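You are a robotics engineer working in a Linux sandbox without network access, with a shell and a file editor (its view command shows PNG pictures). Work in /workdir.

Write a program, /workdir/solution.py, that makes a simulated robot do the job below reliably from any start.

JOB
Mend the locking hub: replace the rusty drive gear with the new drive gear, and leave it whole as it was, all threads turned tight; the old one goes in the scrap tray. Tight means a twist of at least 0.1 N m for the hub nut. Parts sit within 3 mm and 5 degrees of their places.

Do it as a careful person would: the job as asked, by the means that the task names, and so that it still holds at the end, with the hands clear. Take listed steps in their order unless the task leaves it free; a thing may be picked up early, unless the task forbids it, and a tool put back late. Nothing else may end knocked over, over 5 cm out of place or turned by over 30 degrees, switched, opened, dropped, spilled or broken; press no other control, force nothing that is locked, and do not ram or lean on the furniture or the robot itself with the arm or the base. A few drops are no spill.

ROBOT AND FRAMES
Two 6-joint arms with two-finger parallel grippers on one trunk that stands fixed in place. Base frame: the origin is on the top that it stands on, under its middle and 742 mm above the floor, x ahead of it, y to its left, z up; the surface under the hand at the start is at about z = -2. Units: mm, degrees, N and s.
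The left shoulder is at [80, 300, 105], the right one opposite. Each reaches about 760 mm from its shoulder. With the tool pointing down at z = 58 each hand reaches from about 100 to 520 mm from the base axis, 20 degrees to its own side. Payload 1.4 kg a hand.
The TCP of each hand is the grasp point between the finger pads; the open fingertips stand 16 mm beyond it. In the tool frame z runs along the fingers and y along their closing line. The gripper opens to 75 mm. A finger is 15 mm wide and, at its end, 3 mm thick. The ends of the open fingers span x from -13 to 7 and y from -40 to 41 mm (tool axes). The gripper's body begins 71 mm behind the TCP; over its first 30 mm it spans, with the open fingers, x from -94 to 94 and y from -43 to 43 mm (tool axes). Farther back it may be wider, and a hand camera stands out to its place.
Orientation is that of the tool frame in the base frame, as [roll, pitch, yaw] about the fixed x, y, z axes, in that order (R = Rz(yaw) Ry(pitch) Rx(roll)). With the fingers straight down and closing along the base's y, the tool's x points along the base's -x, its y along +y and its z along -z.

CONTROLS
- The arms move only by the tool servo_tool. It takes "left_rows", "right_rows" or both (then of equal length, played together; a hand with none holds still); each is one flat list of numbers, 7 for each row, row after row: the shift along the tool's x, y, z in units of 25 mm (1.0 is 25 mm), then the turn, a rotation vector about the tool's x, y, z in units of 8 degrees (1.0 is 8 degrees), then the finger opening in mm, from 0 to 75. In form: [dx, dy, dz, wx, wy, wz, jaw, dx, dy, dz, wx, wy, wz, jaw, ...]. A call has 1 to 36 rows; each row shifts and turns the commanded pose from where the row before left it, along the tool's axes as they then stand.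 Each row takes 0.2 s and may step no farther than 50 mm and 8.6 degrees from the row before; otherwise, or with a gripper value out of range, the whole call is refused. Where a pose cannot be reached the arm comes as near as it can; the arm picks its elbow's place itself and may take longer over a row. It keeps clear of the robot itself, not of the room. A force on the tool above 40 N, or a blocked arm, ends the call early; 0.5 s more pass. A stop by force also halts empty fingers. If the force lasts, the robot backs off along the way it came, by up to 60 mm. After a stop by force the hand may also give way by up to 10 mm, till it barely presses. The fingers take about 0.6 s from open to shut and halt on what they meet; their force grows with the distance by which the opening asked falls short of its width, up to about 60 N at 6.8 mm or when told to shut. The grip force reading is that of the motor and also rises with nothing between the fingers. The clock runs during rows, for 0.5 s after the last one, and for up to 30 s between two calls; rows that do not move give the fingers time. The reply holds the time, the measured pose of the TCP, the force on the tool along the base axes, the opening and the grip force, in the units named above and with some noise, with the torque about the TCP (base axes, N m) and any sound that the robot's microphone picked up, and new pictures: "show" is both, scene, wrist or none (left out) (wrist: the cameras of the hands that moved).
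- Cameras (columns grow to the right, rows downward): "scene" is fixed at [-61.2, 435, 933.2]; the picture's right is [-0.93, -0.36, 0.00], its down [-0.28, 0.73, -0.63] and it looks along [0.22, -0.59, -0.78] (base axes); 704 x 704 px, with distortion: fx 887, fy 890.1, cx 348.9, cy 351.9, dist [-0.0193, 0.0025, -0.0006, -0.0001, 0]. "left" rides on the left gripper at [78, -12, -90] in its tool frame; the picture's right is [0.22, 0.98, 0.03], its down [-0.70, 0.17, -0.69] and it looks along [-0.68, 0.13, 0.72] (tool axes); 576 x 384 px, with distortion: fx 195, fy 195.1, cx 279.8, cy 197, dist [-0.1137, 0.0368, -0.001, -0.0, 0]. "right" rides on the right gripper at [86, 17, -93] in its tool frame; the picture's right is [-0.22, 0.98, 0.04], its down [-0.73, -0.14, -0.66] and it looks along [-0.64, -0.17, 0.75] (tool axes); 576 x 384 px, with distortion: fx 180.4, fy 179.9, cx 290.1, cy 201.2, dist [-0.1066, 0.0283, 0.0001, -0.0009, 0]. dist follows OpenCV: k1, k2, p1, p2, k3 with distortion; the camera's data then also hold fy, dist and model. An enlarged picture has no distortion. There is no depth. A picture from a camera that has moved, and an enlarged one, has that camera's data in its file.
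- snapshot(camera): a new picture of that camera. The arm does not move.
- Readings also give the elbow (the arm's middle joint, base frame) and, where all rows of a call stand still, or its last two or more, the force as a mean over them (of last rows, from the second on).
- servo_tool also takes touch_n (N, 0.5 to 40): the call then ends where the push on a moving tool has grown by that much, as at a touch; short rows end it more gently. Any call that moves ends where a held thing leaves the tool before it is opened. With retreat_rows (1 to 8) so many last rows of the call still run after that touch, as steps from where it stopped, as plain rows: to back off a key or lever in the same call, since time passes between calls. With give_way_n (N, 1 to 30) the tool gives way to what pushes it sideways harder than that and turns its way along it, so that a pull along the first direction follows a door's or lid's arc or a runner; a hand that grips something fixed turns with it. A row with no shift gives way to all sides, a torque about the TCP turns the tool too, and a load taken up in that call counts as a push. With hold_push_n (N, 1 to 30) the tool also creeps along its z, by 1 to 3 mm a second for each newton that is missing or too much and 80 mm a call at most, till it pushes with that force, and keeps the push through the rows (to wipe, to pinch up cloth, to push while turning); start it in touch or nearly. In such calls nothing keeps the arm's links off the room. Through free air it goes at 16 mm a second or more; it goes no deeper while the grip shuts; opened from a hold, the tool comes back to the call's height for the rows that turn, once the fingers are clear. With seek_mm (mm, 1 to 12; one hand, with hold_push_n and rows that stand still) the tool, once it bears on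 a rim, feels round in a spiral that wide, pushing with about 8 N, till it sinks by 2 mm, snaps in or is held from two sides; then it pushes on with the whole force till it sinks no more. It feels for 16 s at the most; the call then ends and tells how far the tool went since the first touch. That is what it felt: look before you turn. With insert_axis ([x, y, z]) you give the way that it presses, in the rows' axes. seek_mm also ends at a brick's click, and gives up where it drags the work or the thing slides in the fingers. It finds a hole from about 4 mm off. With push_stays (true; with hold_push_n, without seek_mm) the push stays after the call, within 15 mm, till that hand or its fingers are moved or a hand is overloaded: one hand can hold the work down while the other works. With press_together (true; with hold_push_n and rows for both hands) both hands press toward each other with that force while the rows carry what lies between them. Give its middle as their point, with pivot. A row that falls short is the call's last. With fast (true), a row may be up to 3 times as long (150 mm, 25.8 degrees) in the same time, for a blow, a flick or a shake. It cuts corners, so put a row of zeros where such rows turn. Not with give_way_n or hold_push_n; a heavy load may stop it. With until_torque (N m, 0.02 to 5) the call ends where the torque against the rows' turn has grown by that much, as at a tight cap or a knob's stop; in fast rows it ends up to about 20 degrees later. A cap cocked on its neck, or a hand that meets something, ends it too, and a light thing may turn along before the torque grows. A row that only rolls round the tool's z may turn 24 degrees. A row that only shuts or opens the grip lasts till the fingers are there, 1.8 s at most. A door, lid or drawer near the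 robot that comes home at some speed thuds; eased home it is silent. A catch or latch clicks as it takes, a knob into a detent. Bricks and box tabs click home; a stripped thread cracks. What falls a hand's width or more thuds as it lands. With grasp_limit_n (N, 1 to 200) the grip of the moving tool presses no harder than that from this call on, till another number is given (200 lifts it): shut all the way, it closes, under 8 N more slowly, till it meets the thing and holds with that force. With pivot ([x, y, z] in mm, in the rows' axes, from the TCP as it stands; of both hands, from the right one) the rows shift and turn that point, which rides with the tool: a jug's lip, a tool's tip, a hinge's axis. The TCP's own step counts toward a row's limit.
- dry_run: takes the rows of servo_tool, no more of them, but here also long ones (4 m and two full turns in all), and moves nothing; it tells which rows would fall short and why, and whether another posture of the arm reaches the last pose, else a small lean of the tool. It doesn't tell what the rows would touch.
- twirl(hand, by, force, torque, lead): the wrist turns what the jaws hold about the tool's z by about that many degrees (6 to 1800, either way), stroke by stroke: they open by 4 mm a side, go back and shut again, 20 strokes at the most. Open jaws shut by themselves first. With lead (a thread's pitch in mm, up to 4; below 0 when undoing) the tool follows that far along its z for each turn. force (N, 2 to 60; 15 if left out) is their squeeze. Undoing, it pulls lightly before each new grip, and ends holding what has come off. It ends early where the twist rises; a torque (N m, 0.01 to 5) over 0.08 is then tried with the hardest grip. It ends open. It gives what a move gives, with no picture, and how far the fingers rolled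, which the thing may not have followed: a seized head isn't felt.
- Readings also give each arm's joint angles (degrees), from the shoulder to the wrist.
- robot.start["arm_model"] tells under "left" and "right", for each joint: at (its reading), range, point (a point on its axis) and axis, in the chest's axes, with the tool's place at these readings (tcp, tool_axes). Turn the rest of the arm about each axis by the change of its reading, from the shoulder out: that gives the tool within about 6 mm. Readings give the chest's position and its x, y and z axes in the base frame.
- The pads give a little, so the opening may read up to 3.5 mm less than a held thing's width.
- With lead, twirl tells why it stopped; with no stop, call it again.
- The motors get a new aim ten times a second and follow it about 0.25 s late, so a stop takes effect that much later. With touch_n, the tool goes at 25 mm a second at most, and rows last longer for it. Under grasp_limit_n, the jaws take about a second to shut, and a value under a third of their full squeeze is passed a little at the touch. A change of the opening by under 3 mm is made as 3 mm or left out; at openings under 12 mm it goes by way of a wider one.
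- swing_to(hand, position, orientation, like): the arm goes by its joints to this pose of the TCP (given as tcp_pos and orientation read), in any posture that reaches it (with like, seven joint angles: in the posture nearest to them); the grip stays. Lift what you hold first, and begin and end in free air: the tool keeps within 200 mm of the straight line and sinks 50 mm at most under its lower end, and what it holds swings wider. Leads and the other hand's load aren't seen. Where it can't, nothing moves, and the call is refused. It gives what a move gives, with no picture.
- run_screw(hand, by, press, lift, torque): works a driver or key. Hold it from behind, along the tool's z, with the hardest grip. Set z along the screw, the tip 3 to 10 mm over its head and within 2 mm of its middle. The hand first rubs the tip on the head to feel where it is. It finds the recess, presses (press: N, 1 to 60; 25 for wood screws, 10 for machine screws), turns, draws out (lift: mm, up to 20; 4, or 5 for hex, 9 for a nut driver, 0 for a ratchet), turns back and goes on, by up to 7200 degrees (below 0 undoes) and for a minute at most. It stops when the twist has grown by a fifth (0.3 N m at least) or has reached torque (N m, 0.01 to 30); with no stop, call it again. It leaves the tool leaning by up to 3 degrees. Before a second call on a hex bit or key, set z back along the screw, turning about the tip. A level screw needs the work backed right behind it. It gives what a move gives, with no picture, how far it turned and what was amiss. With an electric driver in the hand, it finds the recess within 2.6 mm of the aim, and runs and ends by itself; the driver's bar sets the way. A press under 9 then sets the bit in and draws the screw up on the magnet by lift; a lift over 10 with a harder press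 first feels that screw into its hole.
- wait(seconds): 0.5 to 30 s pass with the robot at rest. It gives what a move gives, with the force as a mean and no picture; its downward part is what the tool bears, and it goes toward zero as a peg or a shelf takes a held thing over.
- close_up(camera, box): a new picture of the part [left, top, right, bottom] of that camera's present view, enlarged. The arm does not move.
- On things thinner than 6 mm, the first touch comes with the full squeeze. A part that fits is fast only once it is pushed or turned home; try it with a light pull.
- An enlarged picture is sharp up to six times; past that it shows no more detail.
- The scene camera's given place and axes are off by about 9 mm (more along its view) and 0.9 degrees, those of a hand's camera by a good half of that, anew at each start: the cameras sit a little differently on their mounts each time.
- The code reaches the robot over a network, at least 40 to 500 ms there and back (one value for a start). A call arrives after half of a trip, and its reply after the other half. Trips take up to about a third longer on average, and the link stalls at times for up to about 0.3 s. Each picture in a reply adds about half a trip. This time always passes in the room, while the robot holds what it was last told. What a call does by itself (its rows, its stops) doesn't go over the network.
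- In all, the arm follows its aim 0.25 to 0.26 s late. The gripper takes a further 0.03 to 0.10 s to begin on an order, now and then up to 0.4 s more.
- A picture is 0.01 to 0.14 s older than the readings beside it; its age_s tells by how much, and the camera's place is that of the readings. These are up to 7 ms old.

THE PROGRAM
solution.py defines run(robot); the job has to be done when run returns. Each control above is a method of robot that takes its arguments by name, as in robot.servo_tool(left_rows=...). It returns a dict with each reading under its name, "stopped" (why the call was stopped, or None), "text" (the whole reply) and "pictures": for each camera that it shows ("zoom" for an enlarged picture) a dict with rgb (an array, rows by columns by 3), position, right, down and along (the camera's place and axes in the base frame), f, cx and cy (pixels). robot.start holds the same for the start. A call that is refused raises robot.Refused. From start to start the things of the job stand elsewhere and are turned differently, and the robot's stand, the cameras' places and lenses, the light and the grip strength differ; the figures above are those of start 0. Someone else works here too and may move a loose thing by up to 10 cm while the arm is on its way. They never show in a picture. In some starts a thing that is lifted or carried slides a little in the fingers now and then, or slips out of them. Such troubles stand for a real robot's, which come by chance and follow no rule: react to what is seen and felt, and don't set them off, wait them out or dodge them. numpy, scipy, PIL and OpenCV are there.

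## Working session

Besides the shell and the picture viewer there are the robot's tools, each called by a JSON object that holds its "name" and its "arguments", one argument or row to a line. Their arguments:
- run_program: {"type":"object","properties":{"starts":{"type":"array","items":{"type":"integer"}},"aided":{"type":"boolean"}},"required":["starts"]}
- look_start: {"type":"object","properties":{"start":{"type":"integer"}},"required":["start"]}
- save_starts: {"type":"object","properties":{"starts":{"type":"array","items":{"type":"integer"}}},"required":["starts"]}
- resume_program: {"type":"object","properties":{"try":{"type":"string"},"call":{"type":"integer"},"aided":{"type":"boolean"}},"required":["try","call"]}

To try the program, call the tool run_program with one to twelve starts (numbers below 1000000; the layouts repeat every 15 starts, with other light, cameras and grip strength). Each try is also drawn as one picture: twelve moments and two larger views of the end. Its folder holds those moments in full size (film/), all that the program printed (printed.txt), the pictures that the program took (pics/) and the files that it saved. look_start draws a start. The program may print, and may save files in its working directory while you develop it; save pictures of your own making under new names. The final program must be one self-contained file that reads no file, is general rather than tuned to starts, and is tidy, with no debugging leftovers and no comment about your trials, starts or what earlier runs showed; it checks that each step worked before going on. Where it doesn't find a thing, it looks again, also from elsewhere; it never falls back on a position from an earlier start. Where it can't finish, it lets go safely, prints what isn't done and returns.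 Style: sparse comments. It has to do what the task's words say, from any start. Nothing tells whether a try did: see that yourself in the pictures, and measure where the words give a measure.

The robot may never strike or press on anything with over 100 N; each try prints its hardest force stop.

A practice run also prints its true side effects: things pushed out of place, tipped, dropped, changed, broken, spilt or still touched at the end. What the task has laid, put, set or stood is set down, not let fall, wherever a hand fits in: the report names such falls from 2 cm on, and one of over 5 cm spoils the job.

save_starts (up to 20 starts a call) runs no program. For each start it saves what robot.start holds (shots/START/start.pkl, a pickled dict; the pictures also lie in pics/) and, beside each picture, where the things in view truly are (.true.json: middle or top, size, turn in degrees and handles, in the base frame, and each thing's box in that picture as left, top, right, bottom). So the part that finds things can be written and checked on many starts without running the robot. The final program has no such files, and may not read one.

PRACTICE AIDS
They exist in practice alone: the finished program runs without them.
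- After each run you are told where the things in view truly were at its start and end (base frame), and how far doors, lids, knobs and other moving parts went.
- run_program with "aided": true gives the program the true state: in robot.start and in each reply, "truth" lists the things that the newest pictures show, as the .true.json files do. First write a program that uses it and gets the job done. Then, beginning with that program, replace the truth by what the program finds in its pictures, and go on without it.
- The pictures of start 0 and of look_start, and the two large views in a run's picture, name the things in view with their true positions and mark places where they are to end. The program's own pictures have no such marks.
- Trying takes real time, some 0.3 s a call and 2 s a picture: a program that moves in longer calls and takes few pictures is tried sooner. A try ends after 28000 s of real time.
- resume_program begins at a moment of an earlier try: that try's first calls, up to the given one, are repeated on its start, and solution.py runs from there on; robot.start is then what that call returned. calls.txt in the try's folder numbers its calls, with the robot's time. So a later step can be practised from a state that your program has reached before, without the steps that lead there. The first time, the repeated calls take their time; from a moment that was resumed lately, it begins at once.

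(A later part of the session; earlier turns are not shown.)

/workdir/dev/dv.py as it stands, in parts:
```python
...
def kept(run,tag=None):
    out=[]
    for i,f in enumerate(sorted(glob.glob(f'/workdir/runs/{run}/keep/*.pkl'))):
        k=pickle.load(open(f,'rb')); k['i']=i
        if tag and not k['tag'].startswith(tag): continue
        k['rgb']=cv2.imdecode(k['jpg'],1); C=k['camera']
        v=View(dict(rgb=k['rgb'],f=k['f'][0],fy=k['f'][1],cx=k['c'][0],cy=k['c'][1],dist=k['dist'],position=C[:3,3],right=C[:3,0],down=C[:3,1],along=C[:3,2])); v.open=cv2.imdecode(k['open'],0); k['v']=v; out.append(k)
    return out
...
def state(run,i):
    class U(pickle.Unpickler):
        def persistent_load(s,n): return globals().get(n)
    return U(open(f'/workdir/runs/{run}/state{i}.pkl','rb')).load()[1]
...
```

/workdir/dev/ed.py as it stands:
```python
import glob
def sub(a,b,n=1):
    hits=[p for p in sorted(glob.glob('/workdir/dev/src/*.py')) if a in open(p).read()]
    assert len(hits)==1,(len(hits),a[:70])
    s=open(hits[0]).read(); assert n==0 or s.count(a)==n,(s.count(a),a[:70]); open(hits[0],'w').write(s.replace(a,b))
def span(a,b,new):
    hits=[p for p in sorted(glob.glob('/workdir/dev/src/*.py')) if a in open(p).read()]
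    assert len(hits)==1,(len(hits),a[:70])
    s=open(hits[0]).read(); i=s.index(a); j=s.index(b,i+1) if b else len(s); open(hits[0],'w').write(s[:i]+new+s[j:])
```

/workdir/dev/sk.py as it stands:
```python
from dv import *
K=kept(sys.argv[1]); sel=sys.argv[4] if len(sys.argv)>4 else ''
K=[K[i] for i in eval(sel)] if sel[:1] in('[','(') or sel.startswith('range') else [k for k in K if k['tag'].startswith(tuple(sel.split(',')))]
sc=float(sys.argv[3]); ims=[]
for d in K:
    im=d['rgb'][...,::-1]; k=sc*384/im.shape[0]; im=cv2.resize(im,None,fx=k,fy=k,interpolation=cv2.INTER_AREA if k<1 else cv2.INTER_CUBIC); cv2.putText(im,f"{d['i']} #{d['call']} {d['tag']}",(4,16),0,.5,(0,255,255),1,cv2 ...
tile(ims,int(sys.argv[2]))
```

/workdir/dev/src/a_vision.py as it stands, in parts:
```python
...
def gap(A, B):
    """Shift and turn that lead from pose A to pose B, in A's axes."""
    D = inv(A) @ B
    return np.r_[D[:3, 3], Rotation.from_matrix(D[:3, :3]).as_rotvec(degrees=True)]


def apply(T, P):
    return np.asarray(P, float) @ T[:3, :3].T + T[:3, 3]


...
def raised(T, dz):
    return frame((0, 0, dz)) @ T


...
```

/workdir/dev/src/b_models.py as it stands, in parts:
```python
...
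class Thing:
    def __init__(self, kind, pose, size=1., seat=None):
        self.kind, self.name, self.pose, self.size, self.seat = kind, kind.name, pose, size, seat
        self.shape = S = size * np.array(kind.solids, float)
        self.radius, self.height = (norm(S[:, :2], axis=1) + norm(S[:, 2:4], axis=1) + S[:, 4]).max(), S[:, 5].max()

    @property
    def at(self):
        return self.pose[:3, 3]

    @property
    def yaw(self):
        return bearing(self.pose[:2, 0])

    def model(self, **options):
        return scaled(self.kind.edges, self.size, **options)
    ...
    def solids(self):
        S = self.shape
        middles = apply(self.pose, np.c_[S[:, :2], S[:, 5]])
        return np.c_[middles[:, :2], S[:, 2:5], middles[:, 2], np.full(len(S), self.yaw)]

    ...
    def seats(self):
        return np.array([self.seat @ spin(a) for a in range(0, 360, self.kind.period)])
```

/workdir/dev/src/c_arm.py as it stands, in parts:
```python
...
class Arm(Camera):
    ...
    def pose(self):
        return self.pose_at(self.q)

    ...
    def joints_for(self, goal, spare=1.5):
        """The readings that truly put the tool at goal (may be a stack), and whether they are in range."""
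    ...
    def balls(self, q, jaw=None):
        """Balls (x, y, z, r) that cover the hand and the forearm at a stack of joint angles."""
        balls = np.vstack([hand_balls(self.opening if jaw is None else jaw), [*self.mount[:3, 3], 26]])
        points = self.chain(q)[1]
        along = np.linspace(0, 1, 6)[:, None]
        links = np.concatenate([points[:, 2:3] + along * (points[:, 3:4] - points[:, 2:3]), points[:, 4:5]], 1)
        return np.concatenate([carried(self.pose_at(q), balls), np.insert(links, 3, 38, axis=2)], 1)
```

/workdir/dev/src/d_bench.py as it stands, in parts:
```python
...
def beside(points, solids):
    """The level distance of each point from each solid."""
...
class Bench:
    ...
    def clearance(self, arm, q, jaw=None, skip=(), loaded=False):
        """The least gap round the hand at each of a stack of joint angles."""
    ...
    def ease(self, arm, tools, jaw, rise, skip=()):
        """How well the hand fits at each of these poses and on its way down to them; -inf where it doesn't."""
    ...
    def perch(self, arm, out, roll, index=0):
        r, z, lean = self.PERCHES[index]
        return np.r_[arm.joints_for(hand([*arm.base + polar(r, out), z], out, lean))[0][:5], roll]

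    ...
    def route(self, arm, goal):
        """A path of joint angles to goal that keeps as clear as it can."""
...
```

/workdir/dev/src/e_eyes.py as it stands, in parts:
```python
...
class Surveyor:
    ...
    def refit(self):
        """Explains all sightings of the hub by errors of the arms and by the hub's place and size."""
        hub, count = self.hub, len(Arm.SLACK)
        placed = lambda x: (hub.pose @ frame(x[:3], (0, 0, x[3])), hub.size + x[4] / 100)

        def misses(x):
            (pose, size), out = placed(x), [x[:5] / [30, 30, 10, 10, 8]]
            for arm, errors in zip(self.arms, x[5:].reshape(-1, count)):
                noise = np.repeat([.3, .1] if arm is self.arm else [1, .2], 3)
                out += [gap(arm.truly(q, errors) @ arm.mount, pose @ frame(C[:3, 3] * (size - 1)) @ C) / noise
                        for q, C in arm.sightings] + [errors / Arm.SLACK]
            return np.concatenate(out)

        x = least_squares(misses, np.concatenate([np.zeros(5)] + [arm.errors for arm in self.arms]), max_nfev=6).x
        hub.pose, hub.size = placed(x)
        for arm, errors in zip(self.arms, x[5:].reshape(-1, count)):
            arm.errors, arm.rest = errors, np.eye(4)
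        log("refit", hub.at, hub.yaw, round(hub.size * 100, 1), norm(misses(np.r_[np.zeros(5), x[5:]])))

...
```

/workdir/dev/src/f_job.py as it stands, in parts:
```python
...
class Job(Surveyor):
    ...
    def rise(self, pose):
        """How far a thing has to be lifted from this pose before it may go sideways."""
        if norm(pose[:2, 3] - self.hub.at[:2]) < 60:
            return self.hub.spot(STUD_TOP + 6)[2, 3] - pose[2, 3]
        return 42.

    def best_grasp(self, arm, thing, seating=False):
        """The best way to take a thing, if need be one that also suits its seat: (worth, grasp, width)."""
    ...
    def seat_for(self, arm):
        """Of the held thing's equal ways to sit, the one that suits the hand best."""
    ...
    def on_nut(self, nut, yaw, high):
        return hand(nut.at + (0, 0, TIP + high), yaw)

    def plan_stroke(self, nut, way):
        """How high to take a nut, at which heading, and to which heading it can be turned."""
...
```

```bash
cd /workdir/runs; awk '/=== step 11/,0' 028_start20/log.txt | cut -c1-190 | grep -v '^  File\|^    [a-z~^]' | head -30
```

```text
=== step 11 begins after call 543 cpu 48 rss 263
   #544 se r 20  t=884 p=293.3,-293.4,53.0 o=-179.2,-3.6,179.1 F=-0.3,0.4,1.5 T=0.01,0.0,0.01 j=26.3 g=0.0
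inspect nut right 0.83 [-0.64 -2.85 -1.14 -0.16 -0.09 -0.31]
   #546 se r 5  t=886 p=291.9,-297.8,20.1 o=-179.4,-3.8,178.5 F=-0.4,-0.5,1.3 T=-0.02,0.0,-0.04 j=26.3 g=0.1
   #547 se r 2  t=887 p=293.0,-297.8,19.6 o=-179.5,-3.4,178.8 F=-0.4,-0.7,0.3 T=0.0,-0.01,-0.04 j=26.3 g=0.1
   #548 se r 2  t=888 p=292.9,-298.3,19.7 o=-179.5,-3.5,178.8 F=-0.9,0.3,0.3 T=-0.04,0.02,0.0 j=26.3 g=0.1
inspect nut right 0.53 [ 0.2   0.46 -0.6  -0.02  0.2  -0.82]
   #550 se r 2  t=889 p=293.2,-297.3,9.2 o=-179.7,-3.4,177.5 F=0.0,0.4,-0.5 T=0.0,0.0,-0.01 j=26.3 g=0.0
   #551 se r 2  t=890 p=291.6,-297.3,9.0 o=-179.7,-3.9,177.6 F=-0.7,0.3,-0.1 T=-0.01,-0.04,0.01 j=26.3 g=0.2
   #552 se r 2  t=891 p=292.5,-297.7,8.7 o=-179.7,-3.7,178.0 F=-0.4,0.1,0.0 T=0.0,-0.01,-0.01 j=26.3 g=0.1
   #553 se r 1 grasp_=40 t=893 p=294.0,-297.5,9.5 o=-179.8,-3.5,178.1 F=1.8,0.0,-0.3 T=-0.04,0.02,-0.01 j=11.8 g=31.4
picked nut 11.8 12.1
   #554 se r 9  t=895 p=292.8,-298.3,50.3 o=-179.7,-3.6,178.0 F=0.2,-0.3,-1.4 T=0.01,-0.01,-0.02 j=11.7 g=31.9
inspect nut right 0.47 [ 0.46 -0.14  0.29  0.43  0.02 -0.42]
TROUBLE there is no clear way for the hand 21 ['fasten', 'install', 'travel', 'go', 'route']
   #556 se r 12  t=899 p=292.4,-297.6,132.5 o=-179.6,-3.8,178.2 F=-0.6,-0.1,-0.8 T=0.0,-0.01,0.03 j=11.7 g=31.5
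TROUBLE there is no clear way for the hand 21 ['fasten', 'install', 'travel', 'go', 'route']
   #557 se r 2  t=900 p=292.5,-297.5,132.5 o=-179.6,-3.8,178.2 F=-0.6,-0.1,-0.9 T=0.02,-0.01,0.01 j=11.7 g=31.2
TROUBLE there is no clear way for the hand 21 ['fasten', 'install', 'travel', 'go', 'route']
Traceback (most recent call last):
<run_path>.Stuck: there is no clear way for the hand
```

```bash
cd /workdir/dev; cat > m2.py <<'EOF'
from dv import *
for r in ('028_start20','028_start24','028_start29'):
    J=state(r,11); a=J.arm; b=J.bench; n=J.nuts[0]
    w,g,wd=J.best_grasp(a,n,True); a.q=a.joints_for(raised(n.pose@g,42))[0]; a.load=n; a.hold=inv(g); a.jaw=0; a.opening=12
    goal=raised(J.seat_for(a)@g,J.rise(n.seat)); q=a.joints_for(goal)[0]
    print(r,a.q,q,b.clearance(a,np.array([a.q,q]),12,loaded=True), J.rise(n.seat), gap(J.hub.pose,n.seat)/n.size)
    P=np.linspace(a.q,q,12); print(b.clearance(a,P,12,loaded=True))
    try: print(len(b.route(a,q)))
    except Stuck as e: print(e)
    for i in range(6):
        P=np.linspace(np.r_[q[0],b.perch(a,0,0,i)[1:5],q[5]],q,20); print(b.clearance(a,P,12,loaded=True)[-10:])
EOF
python3 m2.py; cd ../runs;  grep -B16 -A8 '#663 ' 028_start16/log.txt | cut -c1-200
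```

```text
028_start20 [  1.11   7.16 114.18  62.27  90.54   1.79] [ 41.91  -1.54 105.16  79.79  90.19  -0.32] [39.07  0.19] 11.558165419667745 [ 37.     0.   111.16   0.     0.   167.56]
[39.07 46.25 49.08 49.71 52.83 43.73 39.65 38.83 25.34 11.98  0.35  0.19]
there is no clear way for the hand
[34.55 30.67 26.79 22.9  19.   15.11 11.19  7.28  3.43  0.19]
[38.62 33.39 28.19 23.03 17.98 13.16  8.92  5.58  2.33  0.19]
[54.22 48.   41.79 35.61 29.44 23.31 17.24 11.3   5.61  0.19]
[65.   56.38 47.76 39.14 30.55 22.02 13.61  5.81  1.74  0.19]
[77.94 77.84 68.65 56.83 45.02 33.24 21.53  9.95  0.78  0.19]
[68.83 60.08 51.38 42.73 34.16 25.74 17.63 10.42  4.64  0.19]
028_start24 [ 10.97   7.02 112.55  57.26  90.15  -0.23] [ 50.89   1.32 101.78  74.28  89.65  -2.25] [40.54 -1.25] 8.816750459841614 [ 37.     0.   113.77   0.     0.   179.78]
[40.54 47.19 50.43 51.09 53.54 44.05 39.21 38.   26.18 12.65  0.24 -1.25]
there is no clear way for the hand
[32.86 28.81 24.77 20.72 16.66 12.57  8.47  4.34  0.21 -1.25]
[32.71 27.89 23.09 18.34 13.71  9.37  5.76  2.47 -0.69 -1.25]
[52.73 46.4  40.08 33.77 27.49 21.24 15.04  8.86  2.61 -1.25]
[58.47 50.39 42.3  34.21 26.12 18.05 10.03  2.3  -1.41 -1.25]
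[85.97 74.75 63.52 52.3  41.08 29.89 18.71  7.56 -2.39 -1.25]
[63.51 55.07 46.68 38.34 30.09 21.98 14.2   7.45  1.64 -1.25]
028_start29 [-37.24   6.41 112.77  60.38  88.34   1.68] [56.65  2.68 98.17 78.4  87.3   0.56] [40.17  3.03] 12.388855729201325 [  37.      0.    110.61   -0.     -0.   -169.89]
[40.17 30.09  3.5   2.43  2.58  2.76  4.55 34.55 65.2  53.6  20.81  3.03]
25
[37.08 33.24 29.44 25.59 21.73 17.86 13.97 10.08  6.3   3.03]
[33.06 28.96 24.93 21.01 17.26 13.81 10.76  7.82  4.93  3.03]
[57.49 51.37 45.24 39.11 32.99 26.87 20.78 14.73  8.72  3.03]
[55.75 48.34 40.96 33.63 26.38 19.29 12.54  6.92  4.21  3.03]
[80.37 70.49 60.87 50.59 40.05 29.59 19.27  9.41  3.18  3.03]
[64.05 56.21 48.44 40.77 33.24 25.93 19.01 12.91  7.38  3.03]
   #649 se l 2  t=978 p=170.7,92.6,125.7 o=-177.7,1.9,30.6 F=-0.4,0.7,-0.4 T=-0.01,-0.03,0.02 j=22.6 g=0.1
   #650 se l 2  t=979 p=169.5,93.1,127.8 o=-177.5,1.8,30.5 F=0.3,0.9,-1.0 T=-0.01,0.0,0.0 j=22.6 g=0.0
   #651 se l 2  t=980 p=169.5,92.6,128.9 o=-177.6,1.9,30.5 F=-0.1,0.4,-0.8 T=-0.03,0.01,-0.04 j=22.6 g=0.2
   #652 se l 1 grasp_=40 t=982 p=169.8,92.6,129.6 o=-177.8,1.9,30.4 F=-0.6,-0.6,0.1 T=0.07,-0.03,0.01 j=12.6 g=31.1
stroke 111.99 4 -153.22 58.57 12.6 [-0.06  1.09  0.37 -0.23 -0.04  0.08] ('T', [165.0, 78.0, 116.0], 117.0, 0)
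   #653 se l 23 fast=True t=987 p=169.6,84.5,134.9 o=176.2,-2.6,-117.3 F=0.3,-0.5,-0.1 T=0.0,0.01,-0.01 j=12.6 g=30.7
   #654 se l 1 grasp_=200 t=988 p=170.5,85.7,134.3 o=176.4,-2.0,-117.4 F=0.9,0.0,0.1 T=-0.04,0.04,-0.03 j=22.6 g=0.2
   #655 se l 19 fast=True t=992 p=173.5,93.5,136.1 o=-178.9,2.7,2.8 F=0.8,-2.3,0.9 T=0.05,0.0,0.02 j=22.6 g=0.1
inspect nut left 0.59 [-0.68 -0.66 -0.49  0.12 -0.05  0.33]
   #657 se l 2  t=994 p=172.2,94.5,136.0 o=-178.8,2.7,2.6 F=0.3,-0.5,0.7 T=-0.01,-0.06,-0.04 j=22.6 g=0.1
   #658 se l 2  t=994 p=171.5,92.2,126.2 o=-179.2,2.9,2.6 F=0.9,-0.6,-0.5 T=0.05,0.01,0.02 j=22.6 g=0.0
   #659 se l 2  t=995 p=170.7,93.6,126.8 o=-179.0,2.9,2.6 F=0.4,-0.2,-1.2 T=0.0,-0.04,0.01 j=22.6 g=0.1
   #660 se l 2  t=996 p=171.1,92.5,127.7 o=-179.2,2.8,2.6 F=0.6,-0.3,-0.9 T=-0.03,0.02,-0.02 j=22.6 g=0.0
   #661 se l 1 grasp_=40 t=998 p=170.9,92.5,128.3 o=-179.1,2.4,2.5 F=-0.2,0.7,0.4 T=-0.01,0.02,0.02 j=12.4 g=39.0
stroke 112.24 4 -181.1 58.57 12.4 [ 0.2   1.01  1.15 -0.18  0.41  0.07] ('T', [165.0, 78.0, 117.0], -32.0, 1)
   #662 se l 25 fast=True t=1003 p=170.2,85.8,135.4 o=176.2,-2.2,-117.4 F=1.1,0.0,3.1 T=-0.02,0.0,-0.03 j=12.4 g=38.6
   #663 se l 1 grasp_=200 t=1004 p=170.6,85.9,135.4 o=176.2,-2.2,-117.2 F=0.5,-0.6,0.2 T=-0.04,0.01,0.01 j=23.6 g=0.1 !!  heard: thud
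   #664 se l 19 fast=True t=1009 p=174.1,93.7,135.7 o=-178.9,2.6,2.7 F=0.2,-1.7,0.2 T=0.0,-0.03,-0.01 j=23.6 g=0.1
inspect nut left 0.2 [ 0.93 -0.65 -0.08  0.    0.01 -3.84]
TROUBLE a nut isn't on its stud 17 ['remove', 'unscrew', 'take_nut', 'gauge']
   #666 se l 1 grasp_=200 t=1010 p=174.1,93.8,135.7 o=-178.9,2.7,2.7 F=0.9,-1.8,0.4 T=0.01,0.02,0.01 j=31.6 g=0.0
   #667 se l 2  t=1011 p=173.0,95.8,136.4 o=-178.4,2.8,2.7 F=-0.1,0.0,-1.9 T=0.02,-0.02,0.03 j=31.6 g=0.1
   #668 se l 3  t=1012 p=171.7,94.5,138.4 o=-178.8,2.7,2.3 F=0.4,0.3,-0.4 T=-0.02,0.02,0.01 j=23.6 g=0.0
behold left 0.82 0.75 [ 1.23  1.43  0.01 -0.07 -0.05 -0.11]
inspect nut left 0.19 [ 0.93  0.65  0.47 -0.02  0.01 -1.04]
```

```bash
cd /workdir/dev; cat > m2.py <<'EOF'
from dv import *
for r,i in (('028_start20',11),('028_start24',11),('028_start29',11),('028_start21',15),('027_start2',11)):
    J=state(r,i); print(r,J.hub.size,[ (t.name,np.round(gap(J.hub.pose,t.pose)/J.hub.size,1)[[0,1,2,3,4]]) for t in (J.cap,J.spring,J.new)])
EOF
python3 m2.py; cd ../runs; for s in 20 24 26 27 28 29 21; do awk '/=== step 8/,/=== step 11/' 028_start$s/log.txt | grep -E '^(lowered|seated)' | cut -c1-60 | tr '\n' ' '; echo; done;  grep -B4 -A1 '#479 ' 028_start21/log.txt | cut -c1-260;  grep -B6 -A1 '#164 ' 028_start26/log.txt | cut -c1-260; grep -B5 -A3 '#1524 ' 028_start21/log.txt | cut -c1-200
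```

```text
028_start20 0.9603071715050079 [('cap', array([-0.3,  0.2, 52.8,  0.2, -0. ])), ('spring', array([ 0.8,  0.1, 78.5,  0.2,  0.5])), ('new gear', array([ 0.8, -0.4, 55.4, -0.9, -0.2]))]
028_start24 0.9353218984638557 [('cap', array([-0.2, -0.4, 53. ,  0. ,  0.1])), ('spring', array([-0.9, -0.7, 78.4, -0. ,  0.2])), ('new gear', array([ 1.6, -0.2, 54.3, -0.1,  0.2]))]
028_start29 0.9841650179306591 [('cap', array([ 0. ,  0. , 53.1,  0.2,  0.1])), ('spring', array([ 0.3, -0.9, 78.1,  0.1,  0. ])), ('new gear', array([-0.4,  1.1, 55. , -0.4, -0.4]))]
028_start21 0.9797438004439285 [('cap', array([ 0.2, -0.1, 53.2,  0.1, -0.1])), ('spring', array([ 0.8, -0. , 78.7,  0.2,  0.7])), ('new gear', array([-0.9,  0.8, 55. , -0. , -0.2]))]
027_start2 1.027883999530775 [('cap', array([-0. ,  0.4, 53.1, -0.1,  0. ])), ('spring', array([ 0.5,  0.7, 78.3, -0. ,  0.3])), ('new gear', array([ 1.7,  0.2, 54.8,  0.2, -0. ]))]
lowered -0.41 seated [-0.03  0.9   0.58 -0.24 -0.72 -0.51] ('T', [175.0, - lowered 0.29 seated [ 0.73  0.1   0.32  0.22  0.45 -0.31] ('T', [176.0, - lowered -0.53 seated [-0.29  0.16 -0.16  0.2  -0.   -0.23] ('T', [183.0, - 
lowered 32.75 lowered 20.15 lowered -0.91 seated [ 0.91  1.17 -0.46 -0.2   0.08 -0.59] ('T', [182.0, - lowered -0.09 seated [-0.81 -0.69  0.19 -0.02  0.21  0.12] ('T', [181.0, - lowered -0.48 seated [-0.21 -0.38 -0.04  0.02  0.1   0.11] ('T', [189.0, - 
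lowered 20.1 lowered 18.65 lowered 11.94 lowered 4.64 lowered 2.34 seated [-1.08  1.02 -0.55 -0.1  -0.13 -0.12] ('T', [192.0, 1 lowered 0.04 seated [ 0.55  0.77 -0.07  0.03 -0.02  1.09] ('T', [192.0, 1 lowered 0.37 seated [ 0.21  0.39  0.05  0.   -0.05 -0.26] ('T', [200.0, 1 
lowered -1.02 seated [ 1.06  0.81  0.19 -0.51  0.02 -0.45] ('T', [169.0, - lowered 0.37 seated [-0.6  -0.65  0.34  0.12  0.22  0.35] ('T', [168.0, - lowered -0.46 seated [ 0.18  0.42 -0.29  0.36  0.04 -0.42] ('T', [177.0, - 
lowered -0.77 seated [ 0.93  1.09 -0.43 -0.14  0.05 -0.32] ('T', [183.0, - lowered -0.08 seated [0.48 0.12 0.3  0.04 0.06 0.39] ('T', [184.0, -122.0, lowered -0.59 seated [-0.   -0.24 -0.02  0.13 -0.01 -0.06] ('T', [191.0, - 
lowered 20.61 lowered -0.31 seated [-1.16  0.23  0.22 -0.16 -0.5   0.06] ('T', [155.0, - lowered -0.99 seated [ 0.32 -0.85 -0.08  0.05  0.01 -0.09] ('T', [155.0, - lowered -0.46 seated [0.04 0.05 0.07 0.21 0.05 0.09] ('T', [163.0, -86.0,  
lowered -0.43 seated [-0.2  -1.17  0.16  0.16 -0.1   0.39] ('T', [105.0, 9 lowered -0.84 seated [ 0.78 -0.03  0.45  0.17  0.68  0.69] ('T', [104.0, 9 lowered -0.77 seated [ 0.24 -0.11  0.18  0.08 -0.11 -0.9 ] ('T', [96.0, 95 
   #476 se l 2  t=768 p=123.1,116.9,132.3 o=-179.9,2.4,54.0 F=-0.2,-1.7,1.1 T=0.04,0.03,0.03 j=22.9 g=0.1
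   #477 se l 2  t=769 p=122.8,116.9,131.8 o=-179.9,2.2,53.8 F=0.3,-0.6,-0.2 T=-0.01,0.01,0.0 j=22.9 g=0.1
   #478 se l 1 grasp_=40 t=771 p=122.7,117.6,131.9 o=-180.0,2.2,53.6 F=-0.6,-0.7,0.6 T=-0.03,-0.04,-0.01 j=11.8 g=32.4
stroke 105.06 7 -124.79 55.51 11.8 [ 0.27 -0.07 -1.15 -0.15  0.02  0.25] ('T', [127.0, 123.0, 109.0], 85.0, 0)
   #479 se l 20 fast=True t=774 p=123.7,118.0,139.4 o=-178.4,-1.1,179.6 F=-0.5,0.5,-0.7 T=-0.01,-0.04,0.0 j=0.0 g=11.6 !! stopped in row 14 (left hand): the held thing left the tool; the commanded pose is now the measured one stopped in row 14 (left hand): the
TROUBLE stopped in row 14 (left hand): the held thing left the tool; the commanded pose is now the measured one 21 ['remove', 'unscrew', 'swivel', 'follow', 'play']
   #159 se l 2  t=303 p=177.5,168.1,129.0 o=178.8,0.8,16.5 F=-0.3,-1.1,1.2 T=0.02,0.02,-0.01 j=23.2 g=0.0
   #160 se l 3  t=304 p=177.2,168.1,118.3 o=178.9,0.9,16.4 F=0.4,-0.3,0.5 T=-0.02,0.0,0.01 j=23.2 g=0.0
   #161 se l 2  t=306 p=176.9,169.1,118.0 o=178.8,0.8,16.8 F=0.0,-0.1,0.7 T=0.01,-0.01,-0.06 j=23.2 g=0.1
   #162 se l 1 grasp_=40 t=307 p=176.6,168.8,118.0 o=178.6,0.8,16.7 F=-0.9,0.2,1.3 T=-0.03,0.0,-0.05 j=11.1 g=36.2
stroke 104.66 7 -165.1 75.5 11.1 [-0.15  0.6  -0.23 -0.49  0.1  -0.13] ('T', [179.0, 170.0, 98.0], 104.0, 0)
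   #163 se l 26 fast=True t=313 p=180.0,167.2,123.0 o=-179.9,-1.0,-103.2 F=0.2,0.7,0.7 T=0.0,-0.02,0.0 j=5.0 g=0.0
   #164 se l 3  t=313 p=179.8,168.1,123.6 o=180.0,-1.0,-102.8 F=0.2,0.3,-0.3 T=0.03,0.0,-0.02 j=0.0 g=21.6 !! stopped in row 1 (left hand): the held thing left the tool; the commanded pose is now the measured one stopped in row 1 (left hand): the held thing le
TROUBLE stopped in row 1 (left hand): the held thing left the tool; the commanded pose is now the measured one 24 ['remove', 'unscrew', 'press', 'move', 'follow', 'play']
   #1520 se l 2  t=2344 p=62.0,95.4,129.1 o=-177.8,-1.2,166.1 F=-0.2,0.5,0.7 T=0.09,0.0,0.29 j=11.8 g=53.8
   #1521 se l 2  t=2345 p=62.0,95.3,129.1 o=-177.7,-1.2,165.6 F=-0.2,0.2,-0.2 T=0.06,-0.03,0.33 j=11.8 g=54.0
cinched [0.2  0.29 0.33] 4 103.5 -2.15 ('T', [68.0, 100.0, 108.0], 19.0, 0)
   #1522 se l 1  t=2346 p=62.0,95.4,129.2 o=-177.7,-1.2,165.9 F=2.2,-0.7,0.4 T=-0.01,0.09,0.1 j=11.8 g=54.1
   #1523 se l 1 grasp_=200 t=2347 p=62.3,95.6,129.2 o=-177.7,-1.2,165.7 F=0.4,-1.7,0.5 T=-0.01,0.01,-0.01 j=22.9 g=0.0
   #1524 se l 4  t=2349 p=62.1,95.9,147.3 o=-177.6,-1.1,165.6 F=0.7,-0.4,0.4 T=0.03,-0.03,-0.02 j=22.9 g=0.0
=== step 15 begins after call 1524 cpu 82 rss 271
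TROUBLE there is no clear way for the hand 21 ['fasten', 'reach_nut', 'travel', 'go', 'route']
   #1525 se l 1 grasp_=200 t=2350 p=61.8,95.6,147.4 o=-177.6,-1.1,165.7 F=-0.3,1.0,-2.1 T=0.0,-0.02,-0.01 j=30.9 g=0.0
```

```bash
cd /workdir/dev; cat > m2.py <<'EOF'
from dv import *
for r in ('028_start20','028_start24'):
    J=state(r,11); a=J.arm; b=J.bench; n=J.nuts[0]
    w,g,wd=J.best_grasp(a,n,True); a.q=a.joints_for(raised(n.pose@g,42))[0]; a.load=n; a.hold=inv(g); a.jaw=0; a.opening=12
    goal=raised(J.seat_for(a)@g,J.rise(n.seat)); q=a.joints_for(goal)[0][None]
    print(b.ease(a,n.seats()@g,22,J.rise(n.seat)), b.clearance(a,q,12),b.clearance(a,q,22))
    B=a.balls(q,12)[0]; S=b.solids(); side,above=beside(B,S),B[:,2:3]-S[:,5]
    G=np.hypot(np.maximum(side, 0), np.maximum(above, 0)) + np.minimum(np.maximum(side, above), 0)-B[:,3:]
    i,j=np.unravel_index(G.argmin(),G.shape); print(G.min(),apply(inv(goal),B[i,:3]),apply(inv(J.hub.pose),B[i,:3]),S[j])
EOF
python3 m2.py; grep -A40 '#262 ' ../runs/028_start23/log.txt | grep -v '^  ' | cut -c1-150 | head; python3 - <<'EOF'
import sys; sys.path.insert(0,'/workdir/dev')
from dv import *
K=kept('028_start23'); print([(k['i'],k['tag'],k['call']) for k in K[-10:]])
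EOF
```

```text
[15.78  -inf 14.56 18.58 20.34 17.65] [5.77] [8.93]
5.77185863871196 [-4.2 -7.5 14.5] [ 43.62  -2.92 123.15] [ 220.72 -147.72    0.      0.      4.    111.38    4.65]
[15.25  -inf 12.74 18.06 18.44 15.66] [2.59] [6.56]
2.591307825274667 [-4.2 -7.5 14.5] [ 43.    -1.87 119.97] [ 206.71 -120.47    0.      0.      4.    114.39    4.61]
TROUBLE the nut slipped out of the fingers 24 ['remove', 'park', 'travel', 'go', 'follow', 'play']
inspect nut right 0.06 [  4.77 -15.29  -1.75  -0.    -0.    19.98]
inspect nut scene 0.15 [ -4.72  -1.36  -0.8   -0.15   0.11 -18.67]
inspect nut scene 0.26 [ 0.3   0.34 -0.19 -0.16 -0.17  0.36]
inspect nut right 0.21 [-2.69 -0.41 -0.51 -0.03 -0.01 -9.14]
inspect nut right 0.18 [  3.25   5.13   0.49   0.14  -0.01 -25.78]
inspect nut right 0.28 [ -1.47   0.06  -1.58  -0.05   0.46 -32.  ]
inspect nut right 0.32 [-9.03 -3.71  1.89 -0.33  0.9   4.22]
inspect nut right 0.35 [ -8.31   5.61  -1.91  -0.84  -0.5  -12.21]
TROUBLE the hand can't get at the nut 12 ['remove', 'pick']
[(50, 'nut', 253), (51, 'nut', 261), (52, 'nut', 264), (53, 'nut', 266), (54, 'nut', 267), (55, 'nut', 270), (56, 'nut', 271), (57, 'nut', 274), (58, 'nut', 275), (59, 'nut', 279)]
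```

```bash
cd /workdir/dev; python3 sk.py 028_start23 4 .8 'range(52,60)'
```

```text
(no output)
```

View /workdir/dev/t.png

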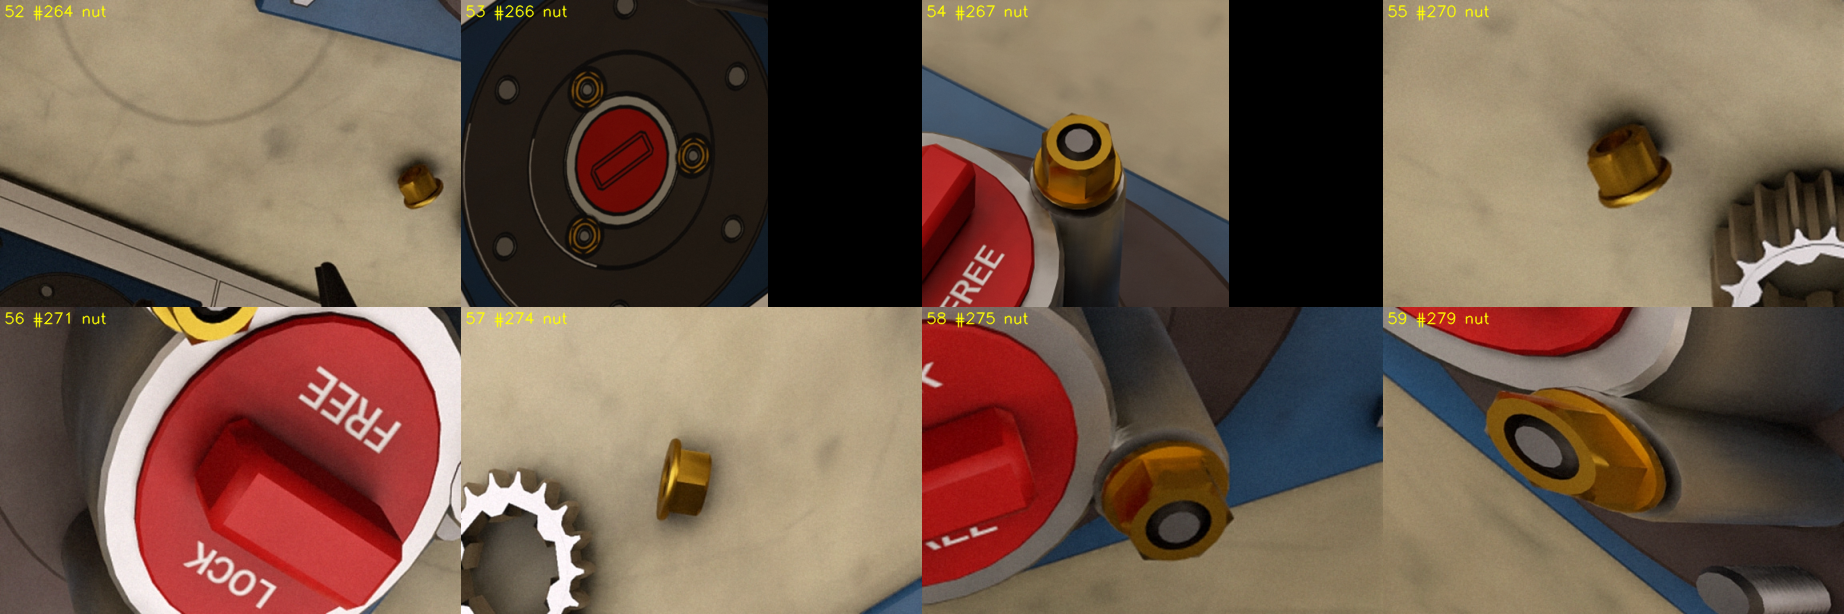

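```bash
cd /workdir/dev; cat > e1.py <<'EOF'
from ed import *
span("        self.kind, self.name, self.pose, self.size, self.seat =","    @property\n    def at",'''        self.kind, self.name, self.pose, self.seat = kind, kind.name, pose, seat
        self.resize(size)

    def resize(self, size):
        self.size, S = size, size * np.array(self.kind.solids, float)
        self.shape, self.radius, self.height = S, (norm(S[:, :2], axis=1) + norm(S[:, 2:4], axis=1) + S[:, 4]).max(), S[:, 5].max()

''')
sub('''        hub.pose, hub.size = placed(x)
''','''        hub.pose, size = placed(x)
        hub.resize(size)
''')
EOF
python3 e1.py; cat > m2.py <<'EOF'
from dv import *
J=state('028_start21',15); J.hub.resize(J.hub.size); a=J.arm; b=J.bench; n=J.nuts[1]
q=a.joints_for(J.on_nut(n, J.plan_stroke(n, -1)[1], J.rise(n.pose) + 4))[0]; print(a.q,q,a.limits)
print(b.clearance(a,np.linspace(a.q,q,20),23,loaded=True))
for e in (a.q,q):
  for i in range(6):
    P=np.linspace(e,np.r_[e[0],b.perch(a,0,0,i)[1:5],e[5]],12); print(b.clearance(a,P,23,loaded=True))
print(len(b.route(a,q)))
EOF
python3 m2.py; ls ../runs/028_start19/pics | head -30 | tr '\n' ' '; grep -h '^fingers' ../runs/02[78]*/log.txt | awk '{print $2}' | sort -n | tr '\n' ' '
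```

```text
[ 76.68 -12.76 111.04  80.1   87.91  62.33] [ 66.9   -9.91 108.75  79.63  87.81 109.32] [[-148.  173.]
 [ -88.  118.]
 [   2.  175.]
 [ -88.   88.]
 [   2.  178.]
 [-118.  118.]]
[12.9  12.15 10.81  9.93  9.59  9.59  5.79  1.18 -2.83 -6.08 -8.37 -9.54 -9.48 -8.15 -5.63 -2.04  2.44  6.18  6.86  8.67]
[12.9  16.12 20.2  25.21 30.61 32.12 31.06 30.13 29.32 28.65 28.1  27.68]
[ 12.9   14.76  20.52  12.11   3.3   -5.29 -13.58 -21.41 -28.49 -34.27 -37.81 -38.08]
[12.9  18.84 27.12 35.68 35.25 35.22 35.6  36.39 37.6  39.23 41.28 43.75]
[ 12.9   14.47  11.28  -2.41 -15.54 -27.44 -36.25 -38.01 -31.5  -20.73  -8.42   4.46]
[ 12.9   14.4    3.11 -14.24 -29.63 -38.31 -32.9  -18.71  -1.99  15.46  33.07  50.62]
[ 12.9   18.73  20.4   11.53   3.1   -4.82 -12.2  -18.95 -24.96 -30.11 -34.2  -37.06]
[ 8.67 14.7  20.1  20.2  20.24 20.21 20.13 19.98 19.78 19.52 19.21 18.86]
[ 8.67 15.67 21.63 30.04 36.21 41.38 46.8  52.41 58.16 62.92 67.81 72.82]
[ 8.67 19.26 19.78 19.52 19.08 18.48 17.74 16.93 16.1  15.34 14.72 14.37]
[  8.67  15.81  26.8   40.77  49.88  59.26  67.52  76.3   85.44  94.82 100.99 100.91]
[  8.67  15.96  32.76  49.53  61.51  72.85  84.99  97.63 100.99 100.94 101.33  93.65]
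[ 8.67 20.76 27.04 31.15 35.31 39.39 43.26 46.84 50.07 52.55 54.27 55.67]
000_left.json 000_left.png 000_right.json 000_right.png 000_scene.json 000_scene.png 007_left.json 007_left.png 009_left.json 009_left.png 012_left.json 012_left.png 015_left.json 015_left.png 017_left.json 017_left.png 020_left.json 020_left.png 024_right.json 024_right.png 026_right.json 026_right.png 029_right.json 029_right.png 032_right.json 032_right.png 034_right.json 034_right.png 037_right.json 037_right.png 0.13 0.17 0.19 0.21 0.23 0.4 0.52 0.54 0.56 0.57 0.57 0.58 0.59 0.6 0.6 0.6 0.61 0.61 0.61 0.61 0.61 0.62 0.62 0.63 0.63 0.63 0.64 0.64 0.65 0.66 0.66 0.67 0.67 0.67 0.67 0.67 0.67 0.67 0.67 0.67 0.67 0.68 0.68 0.68 0.68 0.68 0.68 0.69 0.69 0.69 0.7 0.7 0.7 0.7 0.7 0.7 0.71 0.71 0.71 0.71 0.72 0.72 0.72 0.72 0.73 0.74 0.74 0.74 0.74 0.74 0.74 0.74 0.75 0.75 0.75 0.75 0.75 0.76 0.76 0.76 0.76 0.77 0.77 0.77 0.78 0.78 0.78 0.78 0.78 0.79 0.8 0.81 0.81 0.81 0.81 0.81 0.83 0.84 0.84 0.84 0.85 0.86 0.86 0.86 0.86 0.86 0.87 0.87 0.87 0.88 0.88 0.88 0.89 0.9 0.9 0.9 0.91 0.91 0.92 0.92 0.92 0.93 0.94 0.94 0.94 0.95 0.95 0.95 0.96 0.97 0.97 0.97 Traceback (most recent call last):
  File "/workdir/dev/m2.py", line 8, in <module>
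    print(len(b.route(a,q)))
              ~~~~~~~^^^^^
  File "/workdir/dev/src/d_bench.py", line 146, in route
    raise Stuck("there is no clear way for the hand")
dv.Stuck: there is no clear way for the hand
```

```bash
cd /workdir/runs; awk '/=== step 11/,0' 028_start29/log.txt | grep -E '^(cinched|===)' | cut -c1-150;  awk '/=== step 14/,/=== step 15/' 028_start29/log.txt | grep -E '^(stroke|cinched)|until' | cut -c1-200; grep -h ^cinched 028_start21/log.txt; grep -h '^stroke' 028_*/log.txt | sed 's/.*\[\(.*\)\] (.T.*/\1/' | python3 -c "
import sys,numpy as np
A=np.array([list(map(float,l.split())) for l in sys.stdin if len(l.split())==6 and l[0]!='s']); print(len(A),A.mean(0).round(2),A.std(0).round(2),abs(A).max(0))"
```

```text
=== step 11 begins after call 554 cpu 59 rss 270
cinched [0.23 0.31 0.29] 18 103.28 -21.43 ('T', [190.0, -93.0, 103.0], -125.0, 0)
=== step 12 begins after call 696 cpu 64 rss 270
cinched [0.25 0.27 0.36] 14 103.15 -15.02 ('T', [145.0, -49.0, 103.0], -168.0, 0)
=== step 13 begins after call 852 cpu 71 rss 270
cinched [0.27 0.32 0.31] 13 103.7 -14.44 ('T', [129.0, -110.0, 103.0], -104.0, 0)
=== step 14 begins after call 1001 cpu 77 rss 270
cinched [0.23 0.35 0.33] 5 104.19 -2.89 ('T', [190.0, -93.0, 103.0], -126.0, 0)
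=== step 15 begins after call 1047 cpu 79 rss 270
cinched [0.28 0.3  0.38] 5 103.9 -2.92 ('T', [145.0, -49.0, 103.0], -169.0, 0)
=== step 16 begins after call 1071 cpu 80 rss 270
=== step 17 begins after call 1072 cpu 81 rss 270
stroke 103.18 4 145.67 -62.49 12.6 [-0.59  0.03  0.24 -0.22 -0.08  0.35] ('T', [190.0, -93.0, 103.0], -125.0, 0)
   #1013 se r 36 fast=False until_=0.12 t=2054 p=189.7,-91.6,120.1 o=177.6,-1.2,179.3 F=0.2,1.7,0.3 T=0.01,0.03,0.09 j=13.9 g=16.6
   #1014 se r 17 fast=False until_=0.12 t=2059 p=189.3,-92.1,120.4 o=-179.4,-2.4,115.0 F=1.8,2.1,0.3 T=-0.02,0.0,0.08 j=13.9 g=16.7
stroke 103.01 4 146.19 -61.81 12.6 [0.11 0.04 1.24 0.04 0.03 0.18] ('T', [190.0, -93.0, 103.0], -125.0, 0)
   #1022 se r 36 fast=False until_=0.12 t=2085 p=189.9,-91.4,119.2 o=177.9,-1.2,179.8 F=1.6,1.6,0.3 T=0.01,0.02,0.11 j=13.9 g=15.5
   #1023 se r 17 fast=False until_=0.12 t=2090 p=189.4,-92.2,119.7 o=-179.2,-1.9,115.6 F=1.8,0.1,0.0 T=-0.04,-0.01,0.07 j=13.9 g=16.1
stroke 102.84 4 146.21 -53.79 12.6 [ 0.11  0.05  1.28 -0.06  0.03  0.2 ] ('T', [190.0, -93.0, 103.0], -125.0, 0)
   #1031 se r 36 fast=False until_=0.12 t=2110 p=186.9,-89.1,118.1 o=177.5,2.4,-99.8 F=-0.9,-0.1,0.4 T=-0.03,-0.06,0.01 j=12.2 g=16.8 !! stopped in row 18 (right hand): the torque grew by the amount a
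stroke 104.19 4 146.2 -52.67 11.8 [ 0.18 -0.03  0.32  0.03 -0.17 -0.11] ('T', [190.0, -93.0, 103.0], -125.0, 0)
cinched [0.23 0.35 0.33] 5 104.19 -2.89 ('T', [190.0, -93.0, 103.0], -126.0, 0)
cinched [0.28 0.28 0.33] 23 103.32 -26.39 ('T', [68.0, 100.0, 108.0], 19.0, 0)
cinched [0.24 0.31 0.32] 13 103.04 -14.0 ('T', [118.0, 60.0, 108.0], -44.0, 0)
cinched [0.27 0.31 0.32] 13 103.05 -15.53 ('T', [127.0, 123.0, 108.0], -38.0, 0)
cinched [0.2  0.29 0.33] 4 103.5 -2.15 ('T', [68.0, 100.0, 108.0], 19.0, 0)
405 [ 0.07  0.01  0.38 -0.03  0.01  0.03] [0.47 0.44 0.71 0.2  0.15 0.17] [1.88 1.53 3.3  0.59 0.53 0.54]
```

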